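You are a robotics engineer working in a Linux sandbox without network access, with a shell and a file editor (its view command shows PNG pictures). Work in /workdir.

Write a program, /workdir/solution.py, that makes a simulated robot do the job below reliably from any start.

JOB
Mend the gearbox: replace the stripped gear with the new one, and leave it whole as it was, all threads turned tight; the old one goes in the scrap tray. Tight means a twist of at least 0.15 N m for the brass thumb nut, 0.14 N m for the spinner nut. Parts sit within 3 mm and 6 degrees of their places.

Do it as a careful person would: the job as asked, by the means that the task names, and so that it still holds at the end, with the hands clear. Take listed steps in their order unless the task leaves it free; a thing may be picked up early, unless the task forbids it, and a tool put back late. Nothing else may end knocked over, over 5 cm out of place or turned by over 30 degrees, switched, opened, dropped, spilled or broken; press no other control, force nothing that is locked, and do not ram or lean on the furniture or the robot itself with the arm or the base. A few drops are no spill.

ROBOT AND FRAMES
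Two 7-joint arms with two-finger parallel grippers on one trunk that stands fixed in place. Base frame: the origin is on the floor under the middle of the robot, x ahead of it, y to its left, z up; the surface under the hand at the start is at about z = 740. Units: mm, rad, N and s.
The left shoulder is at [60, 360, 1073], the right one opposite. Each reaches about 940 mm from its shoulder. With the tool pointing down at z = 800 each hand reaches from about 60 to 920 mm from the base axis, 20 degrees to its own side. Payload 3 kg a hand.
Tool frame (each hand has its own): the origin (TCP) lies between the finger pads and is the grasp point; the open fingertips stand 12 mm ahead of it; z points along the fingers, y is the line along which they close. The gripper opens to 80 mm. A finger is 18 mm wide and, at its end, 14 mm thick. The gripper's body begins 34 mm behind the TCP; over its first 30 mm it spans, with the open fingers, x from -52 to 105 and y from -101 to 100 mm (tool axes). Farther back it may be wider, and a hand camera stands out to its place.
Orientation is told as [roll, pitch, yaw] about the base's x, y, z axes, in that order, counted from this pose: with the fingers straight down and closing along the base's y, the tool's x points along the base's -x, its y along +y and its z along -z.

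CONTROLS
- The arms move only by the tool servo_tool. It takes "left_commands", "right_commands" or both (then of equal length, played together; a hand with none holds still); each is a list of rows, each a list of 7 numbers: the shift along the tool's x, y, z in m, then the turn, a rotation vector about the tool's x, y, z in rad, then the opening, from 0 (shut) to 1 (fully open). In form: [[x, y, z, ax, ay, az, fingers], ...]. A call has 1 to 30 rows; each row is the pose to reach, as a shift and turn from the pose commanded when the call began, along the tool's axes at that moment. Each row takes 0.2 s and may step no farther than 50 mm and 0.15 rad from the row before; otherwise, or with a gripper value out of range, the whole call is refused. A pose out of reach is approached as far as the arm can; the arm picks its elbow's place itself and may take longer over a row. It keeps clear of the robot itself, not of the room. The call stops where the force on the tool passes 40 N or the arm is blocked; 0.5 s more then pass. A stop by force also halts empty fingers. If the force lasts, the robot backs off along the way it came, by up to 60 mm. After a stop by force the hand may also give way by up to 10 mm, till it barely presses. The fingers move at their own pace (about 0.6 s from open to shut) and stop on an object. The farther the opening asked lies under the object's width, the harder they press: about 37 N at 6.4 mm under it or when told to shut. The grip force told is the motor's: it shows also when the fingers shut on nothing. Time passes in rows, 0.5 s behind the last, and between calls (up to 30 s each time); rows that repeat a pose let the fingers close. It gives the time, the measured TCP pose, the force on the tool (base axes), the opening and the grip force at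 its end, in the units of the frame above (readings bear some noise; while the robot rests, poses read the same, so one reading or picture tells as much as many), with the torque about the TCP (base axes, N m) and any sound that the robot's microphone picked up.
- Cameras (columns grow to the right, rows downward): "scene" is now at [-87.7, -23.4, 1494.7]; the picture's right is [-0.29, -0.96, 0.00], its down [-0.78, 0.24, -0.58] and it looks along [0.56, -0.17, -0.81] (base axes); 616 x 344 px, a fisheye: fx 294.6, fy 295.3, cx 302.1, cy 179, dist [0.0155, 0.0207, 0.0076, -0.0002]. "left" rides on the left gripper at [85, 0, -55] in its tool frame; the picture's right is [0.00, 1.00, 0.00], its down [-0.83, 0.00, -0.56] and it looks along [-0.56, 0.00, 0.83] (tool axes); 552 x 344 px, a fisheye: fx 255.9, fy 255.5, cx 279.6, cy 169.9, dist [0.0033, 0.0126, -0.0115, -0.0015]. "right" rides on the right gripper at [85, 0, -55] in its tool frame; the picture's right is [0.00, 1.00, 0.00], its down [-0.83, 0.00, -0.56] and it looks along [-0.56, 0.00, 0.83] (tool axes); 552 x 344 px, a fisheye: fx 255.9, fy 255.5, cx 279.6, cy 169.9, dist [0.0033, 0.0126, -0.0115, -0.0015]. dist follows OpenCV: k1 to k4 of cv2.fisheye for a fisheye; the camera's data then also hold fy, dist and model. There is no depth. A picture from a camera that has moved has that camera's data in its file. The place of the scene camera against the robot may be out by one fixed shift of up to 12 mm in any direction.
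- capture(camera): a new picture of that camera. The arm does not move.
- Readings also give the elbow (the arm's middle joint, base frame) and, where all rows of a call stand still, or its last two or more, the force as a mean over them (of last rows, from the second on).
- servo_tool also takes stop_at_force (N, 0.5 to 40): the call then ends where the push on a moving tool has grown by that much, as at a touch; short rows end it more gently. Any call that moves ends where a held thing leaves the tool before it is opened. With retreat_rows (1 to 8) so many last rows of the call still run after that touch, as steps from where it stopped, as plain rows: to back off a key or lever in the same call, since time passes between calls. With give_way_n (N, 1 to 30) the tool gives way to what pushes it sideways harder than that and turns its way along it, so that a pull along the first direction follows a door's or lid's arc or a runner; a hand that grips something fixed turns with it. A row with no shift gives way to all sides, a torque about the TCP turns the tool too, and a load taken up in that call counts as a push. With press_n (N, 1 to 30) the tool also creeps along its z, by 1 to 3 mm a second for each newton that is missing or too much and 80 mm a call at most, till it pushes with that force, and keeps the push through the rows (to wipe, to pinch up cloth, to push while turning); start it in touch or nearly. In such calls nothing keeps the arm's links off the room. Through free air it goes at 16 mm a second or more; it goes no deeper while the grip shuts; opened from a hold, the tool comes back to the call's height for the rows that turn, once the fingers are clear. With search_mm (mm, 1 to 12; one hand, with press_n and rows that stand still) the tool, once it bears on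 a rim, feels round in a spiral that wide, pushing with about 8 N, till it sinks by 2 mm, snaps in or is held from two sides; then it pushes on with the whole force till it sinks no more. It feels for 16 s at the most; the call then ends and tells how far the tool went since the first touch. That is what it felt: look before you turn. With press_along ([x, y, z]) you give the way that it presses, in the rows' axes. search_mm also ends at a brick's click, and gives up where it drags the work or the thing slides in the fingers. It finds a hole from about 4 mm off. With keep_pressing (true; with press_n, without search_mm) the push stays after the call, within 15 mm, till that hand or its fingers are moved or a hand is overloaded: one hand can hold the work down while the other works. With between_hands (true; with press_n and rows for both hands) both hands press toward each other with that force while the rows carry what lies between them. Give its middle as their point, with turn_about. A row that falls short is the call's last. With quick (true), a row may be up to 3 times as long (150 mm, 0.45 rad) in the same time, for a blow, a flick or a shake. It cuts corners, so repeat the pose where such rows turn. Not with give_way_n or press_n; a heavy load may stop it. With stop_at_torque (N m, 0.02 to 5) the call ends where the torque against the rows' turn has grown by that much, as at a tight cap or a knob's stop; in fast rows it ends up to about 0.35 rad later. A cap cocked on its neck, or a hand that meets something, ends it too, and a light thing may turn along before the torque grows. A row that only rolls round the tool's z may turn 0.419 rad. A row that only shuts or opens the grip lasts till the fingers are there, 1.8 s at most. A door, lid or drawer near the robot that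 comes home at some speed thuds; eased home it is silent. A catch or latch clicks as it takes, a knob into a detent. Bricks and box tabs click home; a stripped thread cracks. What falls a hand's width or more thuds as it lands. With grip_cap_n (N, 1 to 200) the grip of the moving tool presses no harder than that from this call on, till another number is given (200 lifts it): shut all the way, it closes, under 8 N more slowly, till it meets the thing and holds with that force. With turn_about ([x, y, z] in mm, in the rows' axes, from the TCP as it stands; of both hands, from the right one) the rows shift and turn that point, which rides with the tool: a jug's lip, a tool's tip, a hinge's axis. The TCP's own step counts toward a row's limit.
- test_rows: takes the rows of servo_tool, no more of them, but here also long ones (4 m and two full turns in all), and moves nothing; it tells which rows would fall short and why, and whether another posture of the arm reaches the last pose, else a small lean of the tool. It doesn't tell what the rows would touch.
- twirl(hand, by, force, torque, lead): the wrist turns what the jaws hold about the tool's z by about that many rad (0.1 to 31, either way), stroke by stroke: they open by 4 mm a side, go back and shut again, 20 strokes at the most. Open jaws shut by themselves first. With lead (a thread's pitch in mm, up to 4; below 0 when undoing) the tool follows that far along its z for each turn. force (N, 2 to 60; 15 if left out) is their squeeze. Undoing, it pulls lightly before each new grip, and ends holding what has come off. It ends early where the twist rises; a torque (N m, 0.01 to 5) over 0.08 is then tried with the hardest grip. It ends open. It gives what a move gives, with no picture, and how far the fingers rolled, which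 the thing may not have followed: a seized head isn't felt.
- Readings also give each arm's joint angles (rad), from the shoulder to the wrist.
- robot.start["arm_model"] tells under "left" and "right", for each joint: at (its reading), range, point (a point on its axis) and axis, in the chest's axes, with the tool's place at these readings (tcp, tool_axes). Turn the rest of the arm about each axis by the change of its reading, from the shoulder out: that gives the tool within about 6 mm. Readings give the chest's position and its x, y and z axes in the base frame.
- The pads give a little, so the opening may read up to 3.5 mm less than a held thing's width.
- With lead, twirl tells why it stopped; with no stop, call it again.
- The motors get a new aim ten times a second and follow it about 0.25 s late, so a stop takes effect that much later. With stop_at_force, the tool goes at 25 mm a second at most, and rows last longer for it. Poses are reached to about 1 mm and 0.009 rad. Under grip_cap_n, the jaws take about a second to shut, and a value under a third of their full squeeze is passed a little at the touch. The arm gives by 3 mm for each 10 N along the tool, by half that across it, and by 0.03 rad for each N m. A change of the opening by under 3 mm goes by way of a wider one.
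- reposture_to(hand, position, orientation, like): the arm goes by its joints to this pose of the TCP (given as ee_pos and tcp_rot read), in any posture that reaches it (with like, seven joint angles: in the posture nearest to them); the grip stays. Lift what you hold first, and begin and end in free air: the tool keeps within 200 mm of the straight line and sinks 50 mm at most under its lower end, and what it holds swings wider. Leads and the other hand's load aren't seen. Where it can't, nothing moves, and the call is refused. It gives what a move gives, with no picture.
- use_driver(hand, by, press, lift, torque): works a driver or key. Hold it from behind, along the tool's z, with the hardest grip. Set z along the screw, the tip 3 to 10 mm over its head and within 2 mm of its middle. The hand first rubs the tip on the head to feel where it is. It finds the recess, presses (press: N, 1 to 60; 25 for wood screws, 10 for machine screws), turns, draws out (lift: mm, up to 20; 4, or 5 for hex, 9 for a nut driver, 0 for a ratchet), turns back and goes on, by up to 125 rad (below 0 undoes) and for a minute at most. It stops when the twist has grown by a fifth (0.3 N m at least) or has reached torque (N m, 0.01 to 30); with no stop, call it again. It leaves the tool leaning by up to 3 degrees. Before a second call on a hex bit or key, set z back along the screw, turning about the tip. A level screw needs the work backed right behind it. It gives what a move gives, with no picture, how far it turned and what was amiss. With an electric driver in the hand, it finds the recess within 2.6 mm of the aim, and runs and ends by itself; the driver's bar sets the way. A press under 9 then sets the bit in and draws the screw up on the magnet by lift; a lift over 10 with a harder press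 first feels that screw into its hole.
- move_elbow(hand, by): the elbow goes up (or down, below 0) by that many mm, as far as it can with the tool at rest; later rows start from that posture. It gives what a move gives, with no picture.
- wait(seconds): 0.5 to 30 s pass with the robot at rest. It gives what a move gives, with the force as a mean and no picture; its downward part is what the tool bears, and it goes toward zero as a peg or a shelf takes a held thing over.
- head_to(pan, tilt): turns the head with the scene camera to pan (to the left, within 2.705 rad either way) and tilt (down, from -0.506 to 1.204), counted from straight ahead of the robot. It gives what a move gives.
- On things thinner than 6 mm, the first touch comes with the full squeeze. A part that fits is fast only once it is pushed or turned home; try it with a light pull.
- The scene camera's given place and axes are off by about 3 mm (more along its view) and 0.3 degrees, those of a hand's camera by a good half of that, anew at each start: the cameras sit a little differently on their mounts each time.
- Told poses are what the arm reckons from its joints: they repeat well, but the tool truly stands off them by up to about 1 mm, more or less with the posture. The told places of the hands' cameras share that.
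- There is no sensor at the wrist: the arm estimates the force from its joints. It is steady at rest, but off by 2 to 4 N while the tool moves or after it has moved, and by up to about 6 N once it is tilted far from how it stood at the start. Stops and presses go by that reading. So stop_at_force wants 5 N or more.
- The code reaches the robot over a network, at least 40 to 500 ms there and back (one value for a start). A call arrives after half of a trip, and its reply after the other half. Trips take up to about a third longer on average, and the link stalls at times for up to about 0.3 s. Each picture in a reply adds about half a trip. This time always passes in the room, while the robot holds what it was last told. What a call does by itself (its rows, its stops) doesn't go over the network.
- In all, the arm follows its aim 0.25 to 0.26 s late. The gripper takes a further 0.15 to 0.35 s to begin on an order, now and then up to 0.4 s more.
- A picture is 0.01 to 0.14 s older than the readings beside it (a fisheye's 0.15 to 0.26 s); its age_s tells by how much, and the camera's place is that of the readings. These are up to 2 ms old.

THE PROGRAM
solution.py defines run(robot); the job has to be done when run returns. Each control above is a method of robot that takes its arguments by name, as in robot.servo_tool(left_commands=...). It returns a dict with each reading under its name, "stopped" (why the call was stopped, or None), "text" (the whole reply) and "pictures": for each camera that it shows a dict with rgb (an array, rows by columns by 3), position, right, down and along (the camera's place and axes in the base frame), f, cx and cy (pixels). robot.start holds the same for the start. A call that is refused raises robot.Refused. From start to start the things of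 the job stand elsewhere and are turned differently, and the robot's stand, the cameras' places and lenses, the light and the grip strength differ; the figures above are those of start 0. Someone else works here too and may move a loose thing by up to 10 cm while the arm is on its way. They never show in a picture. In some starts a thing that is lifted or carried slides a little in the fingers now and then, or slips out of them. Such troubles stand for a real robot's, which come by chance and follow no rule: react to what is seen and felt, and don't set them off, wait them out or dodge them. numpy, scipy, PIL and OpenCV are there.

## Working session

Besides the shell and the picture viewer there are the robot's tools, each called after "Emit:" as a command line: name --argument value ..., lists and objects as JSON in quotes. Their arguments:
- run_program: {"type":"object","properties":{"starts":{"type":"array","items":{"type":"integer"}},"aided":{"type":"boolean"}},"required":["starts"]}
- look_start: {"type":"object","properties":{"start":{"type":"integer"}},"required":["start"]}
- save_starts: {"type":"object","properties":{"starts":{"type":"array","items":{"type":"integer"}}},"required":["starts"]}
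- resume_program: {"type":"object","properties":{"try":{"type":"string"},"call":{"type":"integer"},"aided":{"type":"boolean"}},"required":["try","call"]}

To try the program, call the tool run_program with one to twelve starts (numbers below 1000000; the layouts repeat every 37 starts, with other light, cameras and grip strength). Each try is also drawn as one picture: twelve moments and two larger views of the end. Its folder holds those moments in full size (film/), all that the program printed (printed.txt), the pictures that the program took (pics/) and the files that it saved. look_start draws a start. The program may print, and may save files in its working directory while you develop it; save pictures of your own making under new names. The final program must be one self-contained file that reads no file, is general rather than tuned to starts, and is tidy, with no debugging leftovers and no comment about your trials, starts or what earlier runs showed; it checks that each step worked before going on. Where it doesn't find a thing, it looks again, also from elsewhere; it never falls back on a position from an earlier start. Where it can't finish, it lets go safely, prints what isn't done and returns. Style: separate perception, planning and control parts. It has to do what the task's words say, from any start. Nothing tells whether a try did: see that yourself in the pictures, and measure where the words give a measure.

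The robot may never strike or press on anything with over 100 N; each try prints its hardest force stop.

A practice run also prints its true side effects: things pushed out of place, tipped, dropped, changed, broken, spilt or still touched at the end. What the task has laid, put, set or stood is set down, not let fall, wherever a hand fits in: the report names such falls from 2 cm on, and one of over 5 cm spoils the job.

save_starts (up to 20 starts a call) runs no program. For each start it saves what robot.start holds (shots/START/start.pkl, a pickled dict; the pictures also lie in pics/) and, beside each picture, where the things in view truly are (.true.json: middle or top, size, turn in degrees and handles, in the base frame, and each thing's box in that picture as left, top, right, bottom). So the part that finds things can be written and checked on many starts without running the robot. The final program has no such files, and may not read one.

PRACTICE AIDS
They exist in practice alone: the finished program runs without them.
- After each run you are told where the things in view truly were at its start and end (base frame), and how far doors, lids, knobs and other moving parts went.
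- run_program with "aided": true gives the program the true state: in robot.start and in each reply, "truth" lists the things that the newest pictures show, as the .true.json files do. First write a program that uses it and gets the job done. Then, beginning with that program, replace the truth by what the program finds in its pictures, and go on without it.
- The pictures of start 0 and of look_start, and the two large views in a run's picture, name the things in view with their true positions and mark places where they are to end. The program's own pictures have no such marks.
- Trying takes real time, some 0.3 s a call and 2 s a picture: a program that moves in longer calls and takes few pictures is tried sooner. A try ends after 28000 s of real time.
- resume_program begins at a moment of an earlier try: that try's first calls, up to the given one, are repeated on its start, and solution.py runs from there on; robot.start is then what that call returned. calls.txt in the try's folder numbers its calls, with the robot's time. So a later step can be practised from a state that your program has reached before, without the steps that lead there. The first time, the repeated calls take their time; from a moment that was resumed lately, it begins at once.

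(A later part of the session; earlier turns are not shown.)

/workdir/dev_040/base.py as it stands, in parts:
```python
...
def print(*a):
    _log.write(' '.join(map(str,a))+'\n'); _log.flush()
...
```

Emit:
run_program --starts '[197,198,202,208,211,193,185,194,187,201,206,210]' --aided true

```text
start 197: the program ran to its end; ended at 1133 s after 514 calls; force stops 0; side effects: none; picture: runs/041_start197/film.png
truly, at the start (base frame, mm): new gear middle [683.0, -158.0, 763.0], turned -82.0 degrees; gear guard middle [800.0, 100.0, 826.0], turned -90.0 degrees; slow flyer propeller middle [800.0, 100.0, 859.0], turned -90.0 degrees; brass thumb nut middle [800.0, 156.0, 837.0], turned -90.0 degrees; brass thumb nut middle [800.0, 44.0, 837.0], turned -90.0 degrees; spinner nut middle [800.0, 100.0, 880.0], turned -90.0 degrees; stripped gear middle [800.0, 100.0, 831.0], turned -90.0 degrees; scrap tray top [860.0, -155.0, 744.0], turned -90.0 degrees
truly, at the end (base frame, mm): new gear middle [800.0, 99.0, 831.0], turned 30.0 degrees; gear guard middle [800.0, 99.0, 826.0], turned -90.0 degrees; slow flyer propeller middle [800.0, 99.0, 859.0], turned -90.0 degrees; brass thumb nut middle [800.0, 156.0, 837.0], turned -100.0 degrees; brass thumb nut middle [800.0, 44.0, 837.0], turned 126.0 degrees; spinner nut middle [800.0, 100.0, 881.0], turned 163.0 degrees; stripped gear middle [864.0, -155.0, 767.0], turned -113.0 degrees; scrap tray top [860.0, -155.0, 744.0], turned -90.0 degrees; quad propeller middle [706.0, -460.0, 763.0], turned -90.0 degrees; quad propeller middle [762.0, -460.0, 763.0], turned -90.0 degrees; propeller board middle [790.0, -460.0, 752.0], turned -90.0 degrees; quad propeller middle [818.0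, -460.0, 763.0], turned -90.0 degrees; drive parts board middle [781.0, 365.0, 752.0], turned -90.0 degrees; quad propeller middle [874.0, -460.0, 763.0], turned -90.0 degrees; quadcopter frame middle [800.0, -700.0, 767.0], turned -90.0 degrees
the first thumb nut has left the fingers; trying again
the fingers did not close on the first thumb nut; trying again
The gearbox is mended and the stripped gear is in the scrap tray.

start 198: the program ran to its end; ended at 1040 s after 481 calls; force stops 0; side effects: none; picture: runs/041_start198/film.png
truly, at the start (base frame, mm): new gear middle [653.0, 17.0, 763.0], turned -85.0 degrees; gear guard middle [800.0, 100.0, 826.0], turned -90.0 degrees; slow flyer propeller middle [800.0, 100.0, 859.0], turned -90.0 degrees; brass thumb nut middle [800.0, 156.0, 837.0], turned -90.0 degrees; brass thumb nut middle [800.0, 44.0, 837.0], turned -90.0 degrees; spinner nut middle [800.0, 100.0, 880.0], turned -90.0 degrees; stripped gear middle [800.0, 100.0, 831.0], turned -90.0 degrees; scrap tray top [704.0, -190.0, 744.0], turned 174.0 degrees
truly, at the end (base frame, mm): new gear middle [800.0, 100.0, 831.0], turned 15.0 degrees; gear guard middle [800.0, 100.0, 826.0], turned -90.0 degrees; slow flyer propeller middle [800.0, 100.0, 859.0], turned -91.0 degrees; brass thumb nut middle [800.0, 156.0, 837.0], turned -156.0 degrees; brass thumb nut middle [800.0, 44.0, 837.0], turned 104.0 degrees; spinner nut middle [800.0, 100.0, 881.0], turned 147.0 degrees; stripped gear middle [705.0, -191.0, 767.0], turned -112.0 degrees; scrap tray top [704.0, -190.0, 744.0], turned 174.0 degrees; quad propeller middle [706.0, -460.0, 763.0], turned -90.0 degrees; quad propeller middle [762.0, -460.0,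 763.0], turned -90.0 degrees; propeller board middle [790.0, -460.0, 752.0], turned -90.0 degrees; quad propeller middle [818.0, -460.0, 763.0], turned -90.0 degrees; drive parts board middle [780.0, 365.0, 752.0], turned -90.0 degrees; quadcopter frame middle [800.0, -700.0, 767.0], turned -90.0 degrees; quad propeller middle [874.0, -460.0, 763.0], turned -90.0 degrees; scrap tray middle [704.0, -190.0, 754.0], turned 174.0 degrees
the second thumb nut has left the fingers; trying again
the guard has left the fingers; trying again
the spinner nut has left the fingers; trying again
The gearbox is mended and the stripped gear is in the scrap tray.

start 202: the program ran to its end; ended at 987 s after 419 calls; force stops 0; side effects: none; picture: runs/041_start202/film.png
truly, at the start (base frame, mm): new gear middle [644.0, 32.0, 763.0], turned -27.0 degrees; gear guard middle [800.0, 200.0, 826.0], turned -90.0 degrees; slow flyer propeller middle [800.0, 200.0, 859.0], turned -90.0 degrees; brass thumb nut middle [800.0, 256.0, 837.0], turned -90.0 degrees; brass thumb nut middle [800.0, 144.0, 837.0], turned -90.0 degrees; spinner nut middle [800.0, 200.0, 880.0], turned -90.0 degrees; stripped gear middle [800.0, 200.0, 831.0], turned -90.0 degrees; scrap tray top [860.0, -55.0, 744.0], turned -90.0 degrees; quad propeller middle [706.0, -360.0, 763.0], turned -90.0 degrees; quad propeller middle [762.0, -360.0, 763.0], turned -90.0 degrees; quad propeller middle [818.0, -360.0, 763.0], turned -90.0 degrees; propeller board middle [790.0, -360.0, 752.0], turned -90.0 degrees; quad propeller middle [874.0, -360.0, 763.0], turned -90.0 degrees; scrap tray middle [860.0, -55.0, 754.0], turned -90.0 degrees
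truly, at the end (base frame, mm): new gear middle [800.0, 200.0, 831.0], turned 80.0 degrees; gear guard middle [800.0, 199.0, 826.0], turned -90.0 degrees; slow flyer propeller middle [800.0, 200.0, 859.0], turned -91.0 degrees; brass thumb nut middle [800.0, 256.0, 837.0], turned -151.0 degrees; brass thumb nut middle [800.0, 144.0, 837.0], turned 129.0 degrees; spinner nut middle [800.0, 200.0, 881.0], turned 161.0 degrees; stripped gear middle [848.0, -81.0, 767.0], turned -114.0 degrees; scrap tray top [860.0, -55.0, 744.0], turned -90.0 degrees; quad propeller middle [706.0, -360.0, 763.0], turned -90.0 degrees; drive parts board middle [780.0, 465.0, 752.0], turned -90.0 degrees; quadcopter frame middle [800.0, -600.0, 767.0], turned -90.0 degrees; quad propeller middle [762.0, -360.0, 763.0], turned -90.0 degrees; propeller board middle [790.0, -360.0, 752.0], turned -90.0 degrees; quad propeller middle [818.0, -360.0, 763.0], turned -90.0 degrees; alloy thumb nut middle [693.0, -795.0, 757.0], turned -90.0 degrees; quad propeller middle [874.0, -360.0, 763.0], turned -90.0 degrees
The gearbox is mended and the stripped gear is in the scrap tray.

start 208: the program ran to its end; ended at 1101 s after 426 calls; force stops 2, the hardest at 40 N; side effects: none; picture: runs/041_start208/film.png
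truly, at the start (base frame, mm): new gear middle [743.0, 18.0, 763.0], turned 100.0 degrees; gear guard middle [800.0, 200.0, 826.0], turned -90.0 degrees; slow flyer propeller middle [800.0, 200.0, 859.0], turned -90.0 degrees; brass thumb nut middle [800.0, 256.0, 837.0], turned -90.0 degrees; brass thumb nut middle [800.0, 144.0, 837.0], turned -90.0 degrees; spinner nut middle [800.0, 200.0, 880.0], turned -90.0 degrees; stripped gear middle [800.0, 200.0, 831.0], turned -90.0 degrees; scrap tray top [860.0, -55.0, 744.0], turned -90.0 degrees
truly, at the end (base frame, mm): new gear middle [800.0, 200.0, 831.0], turned -156.0 degrees; gear guard middle [801.0, 199.0, 826.0], turned -90.0 degrees; slow flyer propeller middle [800.0, 200.0, 859.0], turned -91.0 degrees; brass thumb nut middle [800.0, 256.0, 837.0], turned -158.0 degrees; brass thumb nut middle [800.0, 144.0, 837.0], turned -144.0 degrees; spinner nut middle [800.0, 200.0, 880.0], turned -128.0 degrees; stripped gear middle [846.0, -81.0, 767.0], turned -119.0 degrees; scrap tray top [860.0, -55.0, 744.0], turned -90.0 degrees; quad propeller middle [706.0, -360.0, 763.0], turned -90.0 degrees; drive parts board middle [783.0, 464.0, 752.0], turned -90.0 degrees; quadcopter frame middle [800.0, -600.0, 767.0], turned -90.0 degrees; quad propeller middle [762.0, -360.0, 763.0], turned -90.0 degrees; propeller board middle [790.0, -360.0, 752.0], turned -90.0 degrees; quad propeller middle [818.0, -360.0, 763.0], turned -90.0 degrees; alloy thumb nut middle [693.0, -795.0, 757.0], turned -90.0 degrees; spacer sleeve middle [745.0, -795.0, 763.0], turned -90.0 degrees
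The gearbox is mended and the stripped gear is in the scrap tray.

start 211: the program ran to its end; ended at 973 s after 436 calls; force stops 0; side effects: none; picture: runs/041_start211/film.png
truly, at the start (base frame, mm): new gear middle [686.0, 57.0, 763.0], turned -175.0 degrees; gear guard middle [800.0, 150.0, 826.0], turned -90.0 degrees; slow flyer propeller middle [800.0, 150.0, 859.0], turned -90.0 degrees; brass thumb nut middle [800.0, 206.0, 837.0], turned -90.0 degrees; brass thumb nut middle [800.0, 94.0, 837.0], turned -90.0 degrees; spinner nut middle [800.0, 150.0, 880.0], turned -90.0 degrees; stripped gear middle [800.0, 150.0, 831.0], turned -90.0 degrees; scrap tray top [860.0, -105.0, 744.0], turned -90.0 degrees; drive parts board middle [780.0, 415.0, 752.0], turned -90.0 degrees
truly, at the end (base frame, mm): new gear middle [800.0, 150.0, 831.0], turned -144.0 degrees; gear guard middle [800.0, 150.0, 826.0], turned -90.0 degrees; slow flyer propeller middle [800.0, 149.0, 859.0], turned -90.0 degrees; brass thumb nut middle [800.0, 206.0, 837.0], turned -162.0 degrees; brass thumb nut middle [800.0, 94.0, 837.0], turned 119.0 degrees; spinner nut middle [800.0, 150.0, 881.0], turned 162.0 degrees; stripped gear middle [850.0, -132.0, 767.0], turned -114.0 degrees; scrap tray top [860.0, -105.0, 744.0], turned -90.0 degrees; quad propeller middle [706.0, -410.0, 763.0], turned -90.0 degrees; quad propeller middle [762.0, -410.0, 763.0], turned -90.0 degrees; drive parts board middle [780.0, 415.0, 752.0], turned -90.0 degrees; propeller board middle [790.0, -410.0, 752.0], turned -90.0 degrees; quad propeller middle [818.0, -410.0, 763.0], turned -90.0 degrees; quadcopter frame middle [800.0, -650.0, 767.0], turned -90.0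 degrees; quad propeller middle [874.0, -410.0, 763.0], turned -90.0 degrees; alloy thumb nut middle [693.0, -845.0, 757.0], turned -90.0 degrees
The gearbox is mended and the stripped gear is in the scrap tray.

start 193: the program ran to its end; ended at 1123 s after 506 calls; force stops 0; side effects: none; picture: runs/041_start193/film.png
truly, at the start (base frame, mm): new gear middle [858.0, 82.0, 763.0], turned 103.0 degrees; gear guard middle [750.0, 150.0, 826.0], turned -90.0 degrees; slow flyer propeller middle [750.0, 150.0, 859.0], turned -90.0 degrees; brass thumb nut middle [750.0, 206.0, 837.0], turned -90.0 degrees; brass thumb nut middle [750.0, 94.0, 837.0], turned -90.0 degrees; spinner nut middle [750.0, 150.0, 880.0], turned -90.0 degrees; stripped gear middle [750.0, 150.0, 831.0], turned -90.0 degrees; scrap tray top [715.0, -86.0, 744.0], turned 179.0 degrees; scrap tray middle [715.0, -86.0, 754.0], turned 179.0 degrees; drive parts board middle [730.0, 415.0, 752.0], turned -90.0 degrees
truly, at the end (base frame, mm): new gear middle [751.0, 150.0, 831.0], turned 77.0 degrees; gear guard middle [750.0, 149.0, 826.0], turned -90.0 degrees; slow flyer propeller middle [750.0, 150.0, 859.0], turned -91.0 degrees; brass thumb nut middle [750.0, 94.0, 837.0], turned 50.0 degrees; spinner nut middle [750.0, 150.0, 881.0], turned 164.0 degrees; stripped gear middle [714.0, -85.0, 767.0], turned -104.0 degrees; scrap tray top [715.0, -86.0, 744.0], turned 179.0 degrees; quad propeller middle [656.0, -410.0, 763.0], turned -90.0 degrees; quad propeller middle [712.0, -410.0, 763.0], turned -90.0 degrees; drive parts board middle [731.0, 415.0, 752.0], turned -90.0 degrees; quad propeller middle [768.0, -410.0, 763.0], turned -90.0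 degrees; propeller board middle [740.0, -410.0, 752.0], turned -90.0 degrees; quadcopter frame middle [750.0, -650.0, 767.0], turned -90.0 degrees; quad propeller middle [824.0, -410.0, 763.0], turned -90.0 degrees; alloy thumb nut middle [643.0, -845.0, 757.0], turned -90.0 degrees; spacer sleeve middle [695.0, -845.0, 763.0], turned -90.0 degrees
the guard has left the fingers; trying again
the fingers did not close on the guard; trying again
the second thumb nut has left the fingers; trying again
the fingers did not close on the second thumb nut; trying again
The gearbox is mended and the stripped gear is in the scrap tray.

start 185: the program ran to its end; ended at 1685 s after 824 calls; force stops 0; side effects: none; picture: runs/041_start185/film.png
truly, at the start (base frame, mm): new gear middle [609.0, 88.0, 763.0], turned 159.0 degrees; gear guard middle [750.0, 100.0, 826.0], turned -90.0 degrees; slow flyer propeller middle [750.0, 100.0, 859.0], turned -90.0 degrees; brass thumb nut middle [750.0, 156.0, 837.0], turned -90.0 degrees; brass thumb nut middle [750.0, 44.0, 837.0], turned -90.0 degrees; spinner nut middle [750.0, 100.0, 880.0], turned -90.0 degrees; stripped gear middle [750.0, 100.0, 831.0], turned -90.0 degrees; scrap tray top [703.0, -136.0, 744.0], turned 118.0 degrees; scrap tray middle [703.0, -136.0, 754.0], turned 118.0 degrees
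truly, at the end (base frame, mm): new gear middle [750.0, 99.0, 831.0], turned -105.0 degrees; gear guard middle [751.0, 100.0, 826.0], turned -90.0 degrees; slow flyer propeller middle [750.0, 100.0, 859.0], turned -90.0 degrees; brass thumb nut middle [750.0, 156.0, 837.0], turned -161.0 degrees; brass thumb nut middle [750.0, 44.0, 837.0], turned -32.0 degrees; spinner nut middle [750.0, 100.0, 881.0], turned 161.0 degrees; stripped gear middle [691.0, -114.0, 767.0], turned -105.0 degrees; scrap tray top [703.0, -136.0, 744.0], turned 118.0 degrees; quad propeller middle [656.0, -460.0, 763.0], turned -90.0 degrees; quad propeller middle [712.0, -460.0, 763.0], turned -90.0 degrees; quad propeller middle [768.0, -460.0, 763.0], turned -90.0 degrees; propeller board middle [740.0, -460.0, 752.0], turned -90.0 degrees; quad propeller middle [824.0, -460.0, 763.0], turned -90.0 degrees; drive parts board middle [730.0, 365.0, 752.0], turned -90.0 degrees; quadcopter frame middle [750.0, -700.0, 767.0], turned -90.0 degrees
the second thumb nut has left the fingers; trying again
the fingers did not close on the second thumb nut; trying again
the first thumb nut has left the fingers; trying again
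the second thumb nut has left the fingers; trying again
the fingers did not close on the second thumb nut; trying again
the second thumb nut has left the fingers; trying again
the fingers did not close on the second thumb nut; trying again
the second thumb nut has left the fingers; trying again
the fingers did not close on the second thumb nut; trying again
The gearbox is mended and the stripped gear is in the scrap tray.

start 194: the program ran to its end; ended at 1033 s after 426 calls; force stops 0; side effects: none; picture: runs/041_start194/film.png
truly, at the start (base frame, mm): new gear middle [638.0, 216.0, 763.0], turned 152.0 degrees; gear guard middle [750.0, 100.0, 826.0], turned -90.0 degrees; slow flyer propeller middle [750.0, 100.0, 859.0], turned -90.0 degrees; brass thumb nut middle [750.0, 156.0, 837.0], turned -90.0 degrees; brass thumb nut middle [750.0, 44.0, 837.0], turned -90.0 degrees; spinner nut middle [750.0, 100.0, 880.0], turned -90.0 degrees; stripped gear middle [750.0, 100.0, 831.0], turned -90.0 degrees; scrap tray top [746.0, -102.0, 744.0], turned -166.0 degrees; scrap tray middle [746.0, -102.0, 754.0], turned -166.0 degrees
truly, at the end (base frame, mm): new gear middle [751.0, 100.0, 831.0], turned -144.0 degrees; gear guard middle [750.0, 99.0, 826.0], turned -90.0 degrees; slow flyer propeller middle [750.0, 99.0, 859.0], turned -90.0 degrees; brass thumb nut middle [750.0, 156.0, 837.0], turned -162.0 degrees; brass thumb nut middle [750.0, 44.0, 837.0], turned 120.0 degrees; spinner nut middle [750.0, 100.0, 881.0], turned 162.0 degrees; stripped gear middle [745.0, -102.0, 767.0], turned -113.0 degrees; scrap tray top [746.0, -102.0, 744.0], turned -166.0 degrees; quad propeller middle [656.0, -460.0, 763.0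], turned -90.0 degrees; quad propeller middle [712.0, -460.0, 763.0], turned -90.0 degrees; quad propeller middle [768.0, -460.0, 763.0], turned -90.0 degrees; propeller board middle [740.0, -460.0, 752.0], turned -90.0 degrees; quad propeller middle [824.0, -460.0, 763.0], turned -90.0 degrees; drive parts board middle [730.0, 365.0, 752.0], turned -90.0 degrees; quadcopter frame middle [750.0, -700.0, 767.0], turned -90.0 degrees
The gearbox is mended and the stripped gear is in the scrap tray.

start 187: the program ran to its end; ended at 921 s after 406 calls; force stops 0; side effects: none; picture: runs/041_start187/film.png
truly, at the start (base frame, mm): new gear middle [646.0, 245.0, 763.0], turned 178.0 degrees; gear guard middle [750.0, 300.0, 826.0], turned -90.0 degrees; slow flyer propeller middle [750.0, 300.0, 859.0], turned -90.0 degrees; brass thumb nut middle [750.0, 356.0, 837.0], turned -90.0 degrees; brass thumb nut middle [750.0, 244.0, 837.0], turned -90.0 degrees; spinner nut middle [750.0, 300.0, 880.0], turned -90.0 degrees; stripped gear middle [750.0, 300.0, 831.0], turned -90.0 degrees; scrap tray top [810.0, 45.0, 744.0], turned -90.0 degrees
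truly, at the end (base frame, mm): new gear middle [750.0, 300.0, 831.0], turned -159.0 degrees; gear guard middle [750.0, 299.0, 826.0], turned -90.0 degrees; slow flyer propeller middle [750.0, 300.0, 859.0], turned -91.0 degrees; brass thumb nut middle [750.0, 244.0, 837.0], turned -154.0 degrees; spinner nut middle [750.0, 300.0, 881.0], turned 146.0 degrees; stripped gear middle [796.0, 72.0, 767.0], turned -106.0 degrees; scrap tray top [810.0, 45.0, 744.0], turned -90.0 degrees; quadcopter frame middle [750.0, -500.0, 767.0], turned -90.0 degrees; drive parts board middle [730.0, 565.0, 752.0], turned -90.0 degrees; alloy thumb nut middle [643.0, -695.0, 757.0], turned -90.0 degrees; spacer sleeve middle [695.0, -695.0, 763.0], turned -90.0 degrees; alloy thumb nut middle [643.0, -745.0, 757.0], turned -90.0 degrees; quad speed controller middle [758.0, -710.0, 762.0], turned -90.0 degrees; spacer sleeve middle [695.0, -745.0, 763.0], turned -90.0 degrees; quad propeller middle [656.0, -260.0, 763.0], turned -90.0 degrees; quad propeller middle [712.0, -260.0, 763.0], turned -90.0 degrees
The gearbox is mended and the stripped gear is in the scrap tray.

start 201: the program ran to its end; ended at 1142 s after 471 calls; force stops 0; side effects: none; picture: runs/041_start201/film.png
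truly, at the start (base frame, mm): new gear middle [651.0, -37.0, 763.0], turned 129.0 degrees; gear guard middle [750.0, 100.0, 826.0], turned -90.0 degrees; slow flyer propeller middle [750.0, 100.0, 859.0], turned -90.0 degrees; brass thumb nut middle [750.0, 156.0, 837.0], turned -90.0 degrees; brass thumb nut middle [750.0, 44.0, 837.0], turned -90.0 degrees; spinner nut middle [750.0, 100.0, 880.0], turned -90.0 degrees; stripped gear middle [750.0, 100.0, 831.0], turned -90.0 degrees; scrap tray top [810.0, -155.0, 744.0], turned -90.0 degrees; drive parts board middle [730.0, 365.0, 752.0], turned -90.0 degrees
truly, at the end (base frame, mm): new gear middle [750.0, 100.0, 831.0], turned -131.0 degrees; gear guard middle [750.0, 100.0, 826.0], turned -90.0 degrees; slow flyer propeller middle [750.0, 99.0, 859.0], turned -91.0 degrees; brass thumb nut middle [750.0, 156.0, 837.0], turned -155.0 degrees; brass thumb nut middle [750.0, 44.0, 837.0], turned 127.0 degrees; spinner nut middle [750.0, 100.0, 881.0], turned 162.0 degrees; stripped gear middle [811.0, -155.0, 767.0], turned -112.0 degrees; scrap tray top [810.0, -155.0, 744.0], turned -90.0 degrees; quad propeller middle [656.0, -460.0, 763.0], turned -90.0 degrees; quad propeller middle [712.0, -460.0, 763.0], turned -90.0 degrees; quad propeller middle [768.0, -460.0, 763.0], turned -90.0 degrees; propeller board middle [740.0, -460.0, 752.0], turned -90.0 degrees; drive parts board middle [731.0, 365.0, 752.0], turned -90.0 degrees; quad propeller middle [824.0, -460.0, 763.0], turned -90.0 degrees; quadcopter frame middle [750.0, -700.0, 767.0], turned -90.0 degrees
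the fingers did not close on the stripped gear; trying again
The gearbox is mended and the stripped gear is in the scrap tray.

start 206: the program ran to its end; ended at 1050 s after 416 calls; force stops 0; side effects: none; picture: runs/041_start206/film.png
truly, at the start (base frame, mm): new gear middle [686.0, -50.0, 763.0], turned -157.0 degrees; gear guard middle [750.0, 100.0, 826.0], turned -90.0 degrees; slow flyer propeller middle [750.0, 100.0, 859.0], turned -90.0 degrees; brass thumb nut middle [750.0, 156.0, 837.0], turned -90.0 degrees; brass thumb nut middle [750.0, 44.0, 837.0], turned -90.0 degrees; spinner nut middle [750.0, 100.0, 880.0], turned -90.0 degrees; stripped gear middle [750.0, 100.0, 831.0], turned -90.0 degrees; scrap tray top [810.0, -155.0, 744.0], turned -90.0 degrees; scrap tray middle [810.0, -155.0, 754.0], turned -90.0 degrees; drive parts board middle [730.0, 365.0, 752.0], turned -90.0 degrees; quad propeller middle [656.0, -460.0, 763.0], turned -90.0 degrees
truly, at the end (base frame, mm): new gear middle [750.0, 100.0, 831.0], turned -14.0 degrees; gear guard middle [751.0, 99.0, 826.0], turned -90.0 degrees; slow flyer propeller middle [750.0, 100.0, 859.0], turned -91.0 degrees; brass thumb nut middle [750.0, 156.0, 837.0], turned -151.0 degrees; brass thumb nut middle [750.0, 44.0, 837.0], turned 125.0 degrees; spinner nut middle [750.0, 100.0, 881.0], turned 161.0 degrees; stripped gear middle [811.0, -156.0, 767.0], turned -117.0 degrees; scrap tray top [810.0, -155.0, 744.0], turned -90.0 degrees; quad propeller middle [656.0, -460.0, 763.0], turned -90.0 degrees; quad propeller middle [712.0, -460.0, 763.0], turned -90.0 degrees; quad propeller middle [768.0, -460.0, 763.0], turned -90.0 degrees; propeller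 board middle [740.0, -460.0, 752.0], turned -90.0 degrees; quad propeller middle [824.0, -460.0, 763.0], turned -90.0 degrees; drive parts board middle [731.0, 365.0, 752.0], turned -90.0 degrees; quadcopter frame middle [750.0, -700.0, 767.0], turned -90.0 degrees
The gearbox is mended and the stripped gear is in the scrap tray.

start 210: the program ran to its end; ended at 962 s after 419 calls; force stops 0; side effects: none; picture: runs/041_start210/film.png
truly, at the start (base frame, mm): new gear middle [620.0, -72.0, 763.0], turned -164.0 degrees; gear guard middle [750.0, 150.0, 826.0], turned -90.0 degrees; slow flyer propeller middle [750.0, 150.0, 859.0], turned -90.0 degrees; brass thumb nut middle [750.0, 206.0, 837.0], turned -90.0 degrees; brass thumb nut middle [750.0, 94.0, 837.0], turned -90.0 degrees; spinner nut middle [750.0, 150.0, 880.0], turned -90.0 degrees; stripped gear middle [750.0, 150.0, 831.0], turned -90.0 degrees; scrap tray top [785.0, -30.0, 744.0], turned -159.0 degrees; drive parts board middle [730.0, 415.0, 752.0], turned -90.0 degrees
truly, at the end (base frame, mm): new gear middle [750.0, 150.0, 831.0], turned -51.0 degrees; gear guard middle [750.0, 150.0, 826.0], turned -90.0 degrees; slow flyer propeller middle [750.0, 149.0, 859.0], turned -91.0 degrees; brass thumb nut middle [750.0, 206.0, 837.0], turned -170.0 degrees; brass thumb nut middle [750.0, 94.0, 837.0], turned 134.0 degrees; spinner nut middle [750.0, 150.0, 881.0], turned 163.0 degrees; stripped gear middle [763.0, -41.0, 767.0], turned -110.0 degrees; scrap tray top [785.0, -30.0, 744.0], turned -159.0 degrees; quad propeller middle [656.0, -410.0, 763.0], turned -90.0 degrees; quad propeller middle [712.0, -410.0, 763.0], turned -90.0 degrees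; drive parts board middle [731.0, 415.0, 752.0], turned -90.0 degrees; quad propeller middle [768.0, -410.0, 763.0], turned -90.0 degrees; propeller board middle [740.0, -410.0, 752.0], turned -90.0 degrees; quadcopter frame middle [750.0, -650.0, 767.0], turned -90.0 degrees; quad propeller middle [824.0, -410.0, 763.0], turned -90.0 degrees; alloy thumb nut middle [643.0, -845.0, 757.0], turned -90.0 degrees
The gearbox is mended and the stripped gear is in the scrap tray.
```

```bash
cd /workdir && echo == 208; grep -n 'passed\|limit\|blocked' runs/041_start208/log.txt | sed -E 's/ +/ /g; s/(\.[0-9][0-9])[0-9]+/\1/g' | cut -c1-330; echo == 185; grep -B1 'MISHAP' runs/041_start185/log.txt | sed -E 's/ +/ /g; s/(\.[0-9][0-9])[0-9]+/\1/g; s/ Tz [^ ]+//; s/j3 [^ ]+ j7 [^ ]+//' | cut -c1-170; echo == 201;  grep -B6 'MISHAP' runs/041_start201/log.txt | sed -E 's/ +/ /g; s/(\.[0-9][0-9])[0-9]+/\1/g; s/ Tz [^ ]+//; s/j3 [^ ]+ j7 [^ ]+//' | cut -c1-200; for s in 193 187; do echo == $s; grep -E 'twirl|press_home' runs/041_start$s/log.txt | grep -E 'twirl|STOP|stopped' | sed -E 's/ +/ /g; s/(\.[0-9][0-9])[0-9]+/\1/g; s/ Tz [^ ]+//; s/j3 [^ ]+ j7 [^ ]+//; s/\[-?0\.[0-9]+, -?0\.[0-9]+, [^F]*F//' | cut -c1-190; done
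```

```text
== 208
63: 156.4 #63 release<lower<lay_on l [740. 464.5 763. ] [0.00, -0.00, -1.58] F [-1.1, -1.6, -1.5] Tz 0.16 w 23.1 g0 j3 0.2 j7 -1.6 {'stopped': 'stopped in row 1 (left hand): the force on the tool passed its limit at 40 N (the readings', 'stops so far': '1, the hardest at 40 N', 'stopped in row 1 (left hand)': 'the force on the t
389: 959.0 #382 grip<pick_up<take l [677.3 464.6 763. ] [0.0, 0.00, -0.13] F [-1.5, -2.0, -1.2] Tz -0.02 w 36.0 g0 j3 -0.0 j7 -0.3 {'stopped': 'stopped in row 4 (left hand): the force on the tool passed its limit at 40 N (the readings', 'stops so far': '2, the hardest at 40 N', 'stopped in row 4 (left hand)': 'the force on the t
== 185
 324.2 #141 release<check_load<carry l [617.7 97.7 813. ] [-0.00, 0.00, 1.05] F [-2.2, 0.5, -0.9] w 37.0 g0  
 324.2 MISHAP the second thumb nut has left the fingers
--
 338.0 #149 release<grip<close_on l [750. 43.7 845.4] [0.00, -0.00, -1.85] F [-1.0, -1.3, -2.9] w 37.5 g0  
 338.0 MISHAP the fingers did not close on the second thumb nut
--
 659.3 #333 release<check_load<carry l [625. 358. 803.6] [-0.00, 0.0, -2.15] F [-1.1, 0.1, 0.1] w 37.0 g0  
 659.3 MISHAP the first thumb nut has left the fingers
--
 834.3 #406 release<check_load<carry l [748.6 44.1 858.5] [0.00, 0.0, 1.06] F [-1.5, 0.1, -0.9] w 37.0 g0  
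 834.3 MISHAP the second thumb nut has left the fingers
--
 845.4 #414 release<grip<close_on l [749.9 43.5 844.9] [0.00, -0.00, -1.85] F [-2.7, 0.8, -2.1] w 37.5 g0  
 845.4 MISHAP the fingers did not close on the second thumb nut
--
 952.5 #470 release<check_load<carry l [749.1 43.9 860.1] [0.00, -0.00, 1.07] F [-2.0, -1.3, -0.5] w 37.0 g0  
 952.5 MISHAP the second thumb nut has left the fingers
--
 963.7 #478 release<grip<close_on l [749.9 43.5 845.2] [0.0, -0.00, -1.85] F [-2.1, 0.2, -1.7] w 37.5 g0  
 963.7 MISHAP the fingers did not close on the second thumb nut
--
 1211.7 #602 release<check_load<carry l [750. 44.1 859. ] [0.00, 0.00, 1.07] F [-1.1, 0.5, -1.5] w 37.0 g0  
 1211.7 MISHAP the second thumb nut has left the fingers
--
 1222.8 #610 release<grip<close_on l [750.1 44. 844.9] [0.0, 0.00, -1.85] F [-0.5, -0.1, -1.5] w 37.5 g0  
 1222.8 MISHAP the fingers did not close on the second thumb nut
== 201
 450.3 #186 pick_up<take<scrap r [628.9 89.7 819.9] [0.0, 0.00, 0.66] F [0.6, 0.2, 0.6] w 30.1 g0  
 452.9 #187 feel_down<pick_up<take r [628.7 89.4 780.8] [0.0, 0.00, 0.66] F [-1.3, 0.5, -0.8] w 30.1 g0  
 454.1 #188 feel_down<pick_up<take r [628.7 89.5 777. ] [0.0, 0.00, 0.66] F [-0.7, -1.4, -0.3] w 30.1 g0  
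 455.5 #189 grip<pick_up<take r [628.7 89.4 777. ] [0.0, 0.00, 0.66] F [-1.2, -1.6, -0.7] w 0.0 g23  
 456.9 #190 grip<pick_up<take r [628.7 89.4 777. ] [0.0, 0.00, 0.66] F [-1.4, -2.2, -1.0] w 0.0 g23  
 458.3 #191 release<grip<pick_up r [628.7 89.4 777. ] [0.0, 0.00, 0.66] F [-1.5, -1.9, -1.7] w 30.0 g0  
 458.3 MISHAP the fingers did not close on the stripped gear
== 193
 584.4 #277 feel_down<press_home<attach l [749.7 150.5 866.2]  [-0.3, -0.6, -0.1] w 9.0 g0  {'stopped': 'stopped in row 8 (left hand): the force on the tool changed by as much as was asked; 
 619.3 #298 feel_down<press_home<attach l [750.1 105.2 842.2]  [-0.2, 0.4, -0.5] w 10.2 g0  {'stopped': 'stopped in row 8 (left hand): the force on the tool changed by as much as was asked; 
 755.1 #342 twirl<screw_home<attach l [750.2 205.5 844.8]  [0.5, 0.4, -2.0] w 34.6 g0  {'stopped': 'the twist at the wrist rose to the torque asked for', 'fingers rolled': 0.50, 'strokes': 2
 761.4 #346 feel_down<press_home<attach l [750.2 205.6 856.3]  [-0.5, -0.3, -0.4] w 0.0 g28  {nut [ -0.2 0.4 -19.3] y-155 t0} {'stopped': 'stopped in row 8 (left hand): the force on the tool
 942.8 #423 twirl<screw_home<attach l [750.2 93.3 844.9]  [-0.4, -0.1, -1.9] w 34.6 g0  {'stopped': 'the twist at the wrist rose to the torque asked for', 'fingers rolled': 0.36, 'strokes': 
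 948.9 #427 feel_down<press_home<attach l [750.7 92.9 856.3]  [0.0, -0.8, -0.6] w 0.0 g28  {nut [ -0.7 1.1 -19.3] y50 t0} {'stopped': 'stopped in row 8 (left hand): the force on the tool cha
 982.4 #449 feel_down<press_home<attach l [750.6 149.3 876.3]  [-0.6, -0.8, 1.0] w 9.9 g0  {'stopped': 'stopped in row 8 (left hand): the force on the tool changed by as much as was asked; t
 1105.9 #493 twirl<screw_home<attach l [750.1 149.8 877.9]  [0.1, -0.1, -0.9] w 40.6 g0  {'stopped': 'the twist at the wrist rose to the torque asked for', 'fingers rolled': 0.03, 'strokes':
 1111.5 #497 feel_down<press_home<attach l [750. 149.7 908.8]  [0.1, -0.2, 0.0] w 0.0 g25  {spinner [ 0. 0.3 -27.8] y164 t0} {'stopped': 'stopped in row 8 (left hand): the force on the tool 
== 187
 439.3 #203 feel_down<press_home<attach l [750.1 300. 866.2]  [0.6, 0.1, 0.3] w 9.4 g0  {'stopped': 'stopped in row 8 (left hand): the force on the tool changed by as much as was asked; the 
 474.8 #224 feel_down<press_home<attach l [750.2 256.1 842.5]  [0.0, -0.8, 0.7] w 10.0 g0  {'stopped': 'stopped in row 8 (left hand): the force on the tool changed by as much as was asked; t
 597.8 #266 twirl<screw_home<attach l [749.9 356.5 845.1]  [0.4, 0.8, -0.2] w 34.6 g0  {'stopped': 'the twist at the wrist rose to the torque asked for', 'fingers rolled': 0.03, 'strokes': 2
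 604.3 #270 feel_down<press_home<attach l [750. 356.5 856.3]  [-0.7, 1.0, 0.0] w 0.0 g31  {nut [ 0. -0.5 -19.3] y-157 t0} {'stopped': 'stopped in row 8 (left hand): the force on the tool cha
 723.8 #313 twirl<screw_home<attach l [750. 244. 844.8]  [0.7, 1.2, -0.2] w 34.6 g0  {'stopped': 'the twist at the wrist rose to the torque asked for', 'strokes': 2}
 729.7 #317 feel_down<press_home<attach l [750. 244.4 856.3]  [0.0, 1.0, 1.0] w 0.0 g31  {nut [ 0. -0.4 -19.3] y-154 t0} {'stopped': 'stopped in row 8 (left hand): the force on the tool chan
 763.5 #339 feel_down<press_home<attach l [749.7 300.2 876.4]  [0.1, 0.5, 0.2] w 10.0 g0  {'stopped': 'stopped in row 8 (left hand): the force on the tool changed by as much as was asked; th
 903.6 #393 twirl<screw_home<attach l [749.4 300.8 877.5]  [0.1, 0.2, -0.1] w 39.6 g0  {'stopped': 'the twist at the wrist rose to the torque asked for', 'strokes': 2}
 910.0 #397 feel_down<press_home<attach l [749.8 300.7 909. ]  [-1.1, 0.5, -0.3] w 0.0 g25  {spinner [ 0.2 -0.7 -29. ] y146 t0} {'stopped': 'stopped in row 8 (left hand): the force on the to
```

```bash
cd /workdir && f() { sed -E 's/ +/ /g; s/(\.[0-9][0-9])[0-9]+/\1/g; s/ Tz [^ ]+//; s/j3 [^ ]+ j7 [^ ]+//; s/\[(-?0\.[0-9]+), (-?0\.[0-9]+), (-?[0-9]\.[0-9]+)\] F/y\3 F/' | cut -c1-${1:-200}; }; echo == 208; sed -n 57,66p runs/041_start208/log.txt | f; sed -n 63p runs/041_start208/log.txt | f 700;  sed -n 383,396p runs/041_start208/log.txt | f; echo == 201; grep -B14 -A12 'MISHAP' runs/041_start201/log.txt | f 160
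```

```text
== 208
 147.3 #57 carry<hover<lay_on l [740.6 464. 801.1] y-1.57 F [-0.7, -1.4, -1.2] w 17.0 g32  {propelle [-0.6 1. -7.1] y-90 t0} 
 147.3 #58 capture left look<is_in_place<lay_on<put_away
 150.8 #59 feel_down<lower<lay_on l [739.8 464.5 772.9] y-1.57 F [-1.9, -0.6, -0.5] w 17.0 g32  {propelle [ 0.2 0.5 -7.9] y-90 t0} 
 153.0 #60 feel_down<lower<lay_on l [740. 464.4 762.6] y-1.57 F [-1.7, -0.1, -1.9] w 17.0 g32  {propelle [ 0. 0.6 -7.6] y-90 t0} {'stopped': 'stopped in row 7 (left hand): the force on the tool change
 154.1 #61 feel_down<lower<lay_on l [740.1 464.5 762.6] y-1.57 F [-3.3, 0.1, 1.2] w 17.0 g32  {propelle [-0.1 0.5 -7.6] y-90 t0} 
 155.2 #62 feel_down<lower<lay_on l [740.1 464.5 762.6] y-1.57 F [-1.5, 0.4, -2.5] w 17.0 g32  {propelle [-0.1 0.5 -7.6] y-90 t0} 
 156.4 #63 release<lower<lay_on l [740. 464.5 763. ] y-1.58 F [-1.1, -1.6, -1.5] w 23.1 g0  {'stopped': 'stopped in row 1 (left hand): the force on the tool passed its limit at 40 N (the readings', 's
 158.6 #64 travel<close_on<unscrew l [739.5 465.6 927.9] y-1.58 F [-1.8, -0.5, -3.4] w 32.0 g0  {'stops so far': '1, the hardest at 40 N'}
 161.0 #65 travel<close_on<unscrew l [800.2 255.1 928.5] y-1.57 F [0.5, -1.5, -2.2] w 37.1 g0  {'stops so far': '1, the hardest at 40 N'}
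 162.5 #66 travel<close_on<unscrew l [799.9 255.2 872.6] y-1.57 F [0.1, -0.4, 0.2] w 37.1 g0  {'stops so far': '1, the hardest at 40 N'}
 156.4 #63 release<lower<lay_on l [740. 464.5 763. ] y-1.58 F [-1.1, -1.6, -1.5] w 23.1 g0  {'stopped': 'stopped in row 1 (left hand): the force on the tool passed its limit at 40 N (the readings', 'stops so far': '1, the hardest at 40 N', 'stopped in row 1 (left hand)': 'the force on the tool passed its limit at 40 N (the readings are from after the stop); the commanded pose is now the measured one'}
 947.5 #376 capture left look<look<pick_up<take
 950.0 #377 pick_up<take<fit l [677.9 463.9 863.6] y0.16 F [-1.9, -1.7, -2.3] w 40.8 g0  {'stops so far': '1, the hardest at 40 N'}
 951.4 #378 pick_up<take<fit l [677. 464.6 815.5] y0.16 F [-1.5, -2.3, -1.1] w 40.8 g0  {'stops so far': '1, the hardest at 40 N'}
 954.5 #379 feel_down<pick_up<take l [677.5 464.4 765.5] y0.16 F [-0.5, -1.3, -0.1] w 40.8 g0  {'stops so far': '1, the hardest at 40 N'}
 955.8 #380 feel_down<pick_up<take l [677.6 464.5 762.7] y0.16 F [-0.2, -2.0, -0.3] w 40.8 g0  {'stops so far': '1, the hardest at 40 N'}
 957.1 #381 grip<pick_up<take l [677.6 464.5 762.9] y0.16 F [-1.1, -1.8, 0.1] w 26.2 g32  {spinner [2.4 0.5 2.1] y6 t0} {'stops so far': '1, the hardest at 40 N'}
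 959.0 #382 grip<pick_up<take l [677.3 464.6 763. ] y-0.13 F [-1.5, -2.0, -1.2] w 36.0 g0  {'stopped': 'stopped in row 4 (left hand): the force on the tool passed its limit at 40 N (the readings', 'st
 960.9 #383 grip<pick_up<take l [677.3 464.6 763.1] y-0.13 F [-1.2, -1.5, -1.2] w 25.8 g32  {spinner [ 2.7 -0.6 1.9] y6 t0} {'stops so far': '2, the hardest at 40 N'}
 967.1 #384 carry<start_thread<attach l [800.8 198.7 897.5] y1.28 F [-0.7, 0.9, 0.3] w 25.8 g32  {propelle [ -0.8 1.3 -38.5] y-91 t0} {spinner [1.2 3.3 1.5] y88 t0} {'stops so far': '2, the hardest at
 969.8 #385 feel_down<start_thread<attach l [801.3 199.2 888.4] y1.29 F [-0.1, 0.0, -0.3] w 25.8 g32  {propelle [ -1.3 0.8 -29.4] y-91 t0} {spinner [0.7 2.8 1.6] y88 t0} {'stopped': 'stopped in row 9 
 970.9 #386 feel_down<start_thread<attach l [800.3 199.1 888.2] y1.29 F [-1.3, -0.4, 2.6] w 25.8 g32  {propelle [ -0.3 0.9 -29.2] y-91 t0} {spinner [0.7 2.9 1.8] y88 t0} {'stops so far': '2, the harde
 971.9 #387 feel_down<start_thread<attach l [800.3 199. 888.2] y1.29 F [-0.8, -0.6, -0.4] w 25.8 g32  {propelle [ -0.3 1. -29.2] y-91 t0} {spinner [0.7 3. 1.8] y88 t0} {'stops so far': '2, the hardest
 973.0 #388 start_thread<attach<fit l [800.4 199. 888.2] y1.29 F [-1.6, -0.3, 2.5] w 25.8 g32  {propelle [ -0.4 1. -29.2] y-91 t0} {spinner [0.6 3. 1.8] y88 t0} {'stops so far': '2, the hardest at 40 
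 976.1 #389 start_thread<attach<fit l [801. 199.1 884.8] y3.07 F [5.8, -1.1, -2.2] w 25.8 g32  {propelle [ -1. 0.9 -25.8] y-91 t0} {spinner [-1. 0.9 1.2] y-169 t0} {'stops so far': '2, the hardest at 
== 201
 437.2 #179 travel<look<locate l [630.2 90.2 928.2] y-0.44 F [-0.1, 2.0, -0.6] w 79.6 g0  
 437.2 #180 capture left look<look<locate<get_at
 437.2 GETAT stripped gear [629.01 90.5 740. ] lean 0 side -1 pitch 0 turn 0
 441.0 #181 travel<use<take l [ 620. 520.6 1012.2] y-0.00 F [2.0, -1.4, 0.4] w 79.6 g0  
 445.2 #182 travel<look<pick_up r [644.4 102.3 926.4] y0.66 F [-0.6, -0.9, -0.8] w 80.0 g0  
 446.6 #183 travel<look<pick_up r [644.7 102.5 877.4] y0.67 F [0.0, -0.6, -0.2] w 80.0 g0  
 446.6 #184 capture right look<look<pick_up<take
 448.9 #185 pick_up<take<scrap r [628.9 88.8 877.8] y0.67 F [-0.8, 0.2, -0.4] w 30.1 g0  
 450.3 #186 pick_up<take<scrap r [628.9 89.7 819.9] y0.66 F [0.6, 0.2, 0.6] w 30.1 g0  
 452.9 #187 feel_down<pick_up<take r [628.7 89.4 780.8] y0.66 F [-1.3, 0.5, -0.8] w 30.1 g0  
 454.1 #188 feel_down<pick_up<take r [628.7 89.5 777. ] y0.66 F [-0.7, -1.4, -0.3] w 30.1 g0  
 455.5 #189 grip<pick_up<take r [628.7 89.4 777. ] y0.66 F [-1.2, -1.6, -0.7] w 0.0 g23  
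 456.9 #190 grip<pick_up<take r [628.7 89.4 777. ] y0.66 F [-1.4, -2.2, -1.0] w 0.0 g23  
 458.3 #191 release<grip<pick_up r [628.7 89.4 777. ] y0.66 F [-1.5, -1.9, -1.7] w 30.0 g0  
 458.3 MISHAP the fingers did not close on the stripped gear
 460.1 #192 travel<use<nearest_hand r [629.5 88.4 927.4] y0.66 F [0.5, 0.9, -2.0] w 30.0 g0  
 464.4 #193 travel<use<nearest_hand r [ 619.2 -520.8 1011.2] y0.0 F [-1.8, 1.3, -2.4] w 30.0 g0  
 467.6 #194 travel<look<locate l [630. 89.2 927.3] y-0.44 F [0.1, -0.3, -0.6] w 79.6 g0  
 467.6 #195 capture left look<look<locate<is_scrapped
 471.0 #196 travel<look<examine l [575.7 16.1 927.6] y0.67 F [2.6, 0.4, 0.9] w 79.6 g0  
 472.6 #197 travel<look<examine l [574.8 16.4 850.4] y0.67 F [1.1, 0.1, 1.1] w 79.6 g0  
 472.6 #198 capture left look<look<examine<track_down
 474.7 #199 travel<look<examine l [574. 17.1 927.4] y0.67 F [0.2, 1.3, 0.0] w 79.6 g0  
 478.8 #200 travel<look<examine l [600.6 82.2 928.2] y-1.42 F [0.2, 0.5, -0.9] w 79.6 g0  
 480.4 #201 travel<look<examine l [600.8 81.8 850.1] y-1.42 F [1.3, 1.2, 2.1] w 79.6 g0  
 480.4 #202 capture left look<look<examine<track_down
 482.6 #203 travel<look<examine l [600.1 81.9 927.5] y-1.43 F [2.0, 0.2, -0.6] w 79.6 g0  
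```

```bash
cd /workdir && grep -H "'stopped': 'stopped in row [0-9]* ([a-z]* hand): the force on the tool passed" runs/0[2-4]*/log.txt | sed -E 's/runs\///; s/\/log.txt:/ /; s/ +/ /g; s/(\.[0-9][0-9])[0-9]+/\1/g; s/ Tz [^ ]+//; s/j3 [^ ]+ j7 [^ ]+//; s/\[(-?0\.[0-9]+), (-?0\.[0-9]+), (-?[0-9]\.[0-9]+)\] F/y\3 F/; s/\{.stopped.*limit at/LIM/' | cut -c1-150; python3 - <<'EOF'
import re,glob,numpy as np
for d in sorted(glob.glob('/workdir/runs/041_*')):
    out=[]
    for l in open(d+'/log.txt'):
        if 'release<lower<lay_on l' in l or ('grip<pick_up' in l and ' l [' in l):
            p=re.search(r' l \[([^\]]*)\]',l).group(1).split()
            if float(p[1])>300: out.append(('R' if 'release' in l else 'g')+p[2])
    print(d[-3:],' '.join(out))
EOF
```

```text
020_start19 351.9 #139 carry<hover<lay_on l [726. 52.6 861.2] y1.07 F [0.6, 0.9, 2.4] w 27.8 g0  LIM 40 N (the readings are from after the stop); the 
022_start17 857.5 #457 feel_down<lower<set_down l [645.1 -59.9 751.9] y3.13 F [-0.8, 0.9, 1.4] w 35.3 g34  LIM 40 N (the readings are from after the s
022_start25 81.3 #45 carry<hover<set_down l [749.8 149.9 872.6] y-1.51 F [3.7, 2.0, -3.7] w 25.9 g40  {propelle [ 0.2 0.1 -13.6] y-90 t0} {spinner [0.
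022_start25 82.5 #46 travel<free_place<put_away l [749.8 150. 873. ] y-1.51 F [4.8, 2.0, -3.5] w 26.2 g40  {propelle [ 0.2 0. -14. ] y-90 t0} {spinner
022_start25 83.7 #47 travel<free_place<put_away l [749.8 150. 873.1] y-1.51 F [3.1, 2.4, -2.9] w 26.2 g40  {propelle [ 0.2 0. -14.1] y-90 t0} {spinner
022_start25 84.8 #48 travel<free_place<put_away l [749.9 150.1 873.4] y-1.51 F [4.5, 1.4, -3.8] w 26.2 g39  {propelle [ 0.1 -0.1 -14.4] y-90 t0} {spin
022_start25 85.9 #49 travel<free_place<put_away l [749.9 150.2 873.7] y-1.51 F [6.0, 1.9, -0.4] w 26.2 g40  {propelle [ 0.1 -0.2 -14.7] y-90 t0} {spin
022_start25 87.0 #50 travel<free_place<put_away l [749.9 150.3 873.8] y-1.52 F [10.4, -0.7, -6.7] w 26.2 g40  {propelle [ 0.1 -0.3 -14.8] y-90 t0} {sp
022_start25 88.2 #51 travel<free_place<put_away l [749.9 150.3 873.8] y-1.52 F [5.9, -0.3, -4.8] w 26.2 g40  {propelle [ 0.1 -0.3 -14.8] y-90 t0} {spi
022_start25 89.3 #52 travel<free_place<put_away l [749.9 150.2 873.8] y-1.52 F [4.8, 0.4, -5.3] w 26.2 g40  {propelle [ 0.1 -0.2 -14.8] y-90 t0} {spin
022_start25 90.4 #53 travel<free_place<put_away l [750. 150.2 873.8] y-1.52 F [4.8, -0.3, -4.9] w 26.2 g40  {propelle [ 0. -0.2 -14.8] y-90 t0} {spinn
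022_start25 91.5 #54 travel<free_place<put_away l [750. 150.2 873.8] y-1.52 F [5.8, -0.2, -4.7] w 26.2 g40  {propelle [ 0. -0.2 -14.8] y-90 t0} {spinn
022_start25 92.7 #55 travel<free_place<put_away l [750. 150.2 873.9] y-1.52 F [5.6, 0.5, -5.4] w 26.2 g40  {propelle [ 0. -0.2 -14.9] y-90 t0} {spinne
022_start25 94.1 #56 travel<free_place<put_away l [750.1 150.2 873.9] y-1.52 F [5.4, 0.5, -4.6] w 26.2 g40  {propelle [ -0.1 -0.2 -14.9] y-90 t0} {spi
022_start25 95.2 #57 travel<free_place<put_away l [750.1 150.3 874.2] y-1.52 F [1.8, 1.6, 1.2] w 26.2 g40  {propelle [ -0.1 -0.3 -15.2] y-90 t0} {spin
022_start3 439.9 #183 drag<get_at<take l [676. 256.7 768.7] y-0.00 F [0.2, -0.2, -0.9] w 4.3 g0  LIM 40 N (the readings are from after the stop); the 
023_start0 723.2 #353 drag<slide<get_at l [666.5 107.8 762. ] y0.00 F [0.4, 2.2, 1.9] w 4.8 g0  LIM 40 N (the readings are from after the stop); the c
023_start5 880.2 #399 grip<pick_up<take l [720.4 301.7 790. ] y-1.57 F [-3.9, 2.1, 6.6] w 8.9 g39  LIM 40 N (the readings are from after the stop); th
026_start96 198.5 #70 grip<unscrew<detach l [751.9 307.3 843.9] y-3.09 F [-1.3, 1.4, -0.6] w 21.7 g41  {nut [-1.9 -1.3 -4.9] y-139 t0} LIM 40 N (the r
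029_start118 381.5 #160 carry<hover<lay_on l [740. 99.3 864.4] y1.13 F [-1.0, 0.3, 1.8] w 36.0 g1  LIM 50 N (the readings are from after the stop); th
035_start116 112.4 #43 carry<hover<lay_on l [732.2 93.6 908.4] y1.13 F [0.2, -0.7, 0.7] w 38.2 g1  LIM 42 N (the readings are from after the stop); th
041_start208 156.4 #63 release<lower<lay_on l [740. 464.5 763. ] y-1.58 F [-1.1, -1.6, -1.5] w 23.1 g0  LIM 40 N (the readings are from after the stop
041_start208 959.0 #382 grip<pick_up<take l [677.3 464.6 763. ] y-0.13 F [-1.5, -2.0, -1.2] w 36.0 g0  LIM 40 N (the readings are from after the stop)
185 R762.5 R762.2 R764. R763.3 R767. g767.2 g763.5 g763.6 g763.9 g763.8 g763. g763.2 g761.9 g763.1 g763.5
187 R762.7 R762.1 R764.3 R763.6 R767.1 g767.7 g763.8 g763.4 g763.4 g763.9 g761.8 g763.1 g763.3
193 R763. R762.1 R763.8 R763.5 R769.8 g767.4 g764. g764.2 g764.3 g763.8 g761.5 g762.8 g762.4
194 R762.6 R761.7 R763.4 R763.9 R767.5 g767.4 g764.2 g764.4 g764.1 g764. g762.3 g762.6 g762.3
197 R762.4 R761.5 R763.9 R764.3 R767.2 g766.8 g764.2 g763.9 g763.8 g763.7 g761.7 g762.9 g763.3
198 R762.7 R762.2 R763.9 R763.9 R766. g768.2 g763.7 g763.9 g763.8 g763.3 g761.9 g763.6 g763. g762.3 g762.1
201 R762.8 R762.4 R764.1 R764.1 R767.6 g767.6 g763.8 g764. g763.9 g763.9 g761.5 g762.7 g763.2
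202 R762.9 R762.2 R764. R765.3 R767.4 g767.8 g764.1 g764.2 g764.2 g764. g762.2 g762.5 g762.1
206 R762.8 R761.8 R764.3 R764. R767.2 g767.5 g764. g763.7 g764.3 g764.3 g762.1 g763. g763.5
208 R762.6 R763. R764.7 R763.8 R767.4 g767.6 g763.3 g763.2 g763.8 g763.6 g763.1 g762.9 g763. g763.1
210 R763.2 R761.8 R764.5 R763.8 R766.9 g767.9 g764.1 g764.3 g763.7 g763.8 g762.2 g763.1 g763.4
211 R762.1 R761.6 R764.2 R763.8 R768.3 g767.7 g764. g763.7 g764.1 g764.4 g762.5 g762.7 g762.7
```

```bash
cd /workdir && ls runs/041_start208/pics | sed -n 1,40p | tr '\n' ' '
```

```text
000_left.json 000_left.png 000_right.json 000_right.png 000_scene.json 000_scene.png 002_left.json 002_left.png 004_right.json 004_right.png 008_left.json 008_left.png 011_left.json 011_left.png 058_left.json 058_left.png 075_left.json 075_left.png 125_left.json 125_left.png 173_left.json 173_left.png 176_left.json 176_left.png 192_left.json 192_left.png 202_right.json 202_right.png 206_left.json 206_left.png 221_left.json 221_left.png 231_right.json 231_right.png 240_right.json 240_right.png 242_right.json 242_right.png 246_left.json 246_left.png 
```

```bash
cd /workdir && python3 - <<'EOF'
from PIL import Image
a=[Image.open('runs/041_start208/pics/%s_left.png'%n).convert('RGB') for n in ('008','058','376')] 
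W=Image.new('RGB',(1104,688*1+344))
W.paste(a[0].resize((1104,688),Image.LANCZOS),(0,0)); W.paste(a[1],(0,688)); W.paste(a[2],(552,688)); W.save('/tmp/v.png')
EOF
```

```text
Traceback (most recent call last):
  File "<stdin>", line 2, in <module>
FileNotFoundError: [Errno 2] No such file or directory: 'runs/041_start208/pics/376_left.png'
```

View /tmp/v.png

```text
The path /tmp/v.png does not exist. Please provide a valid path.
```

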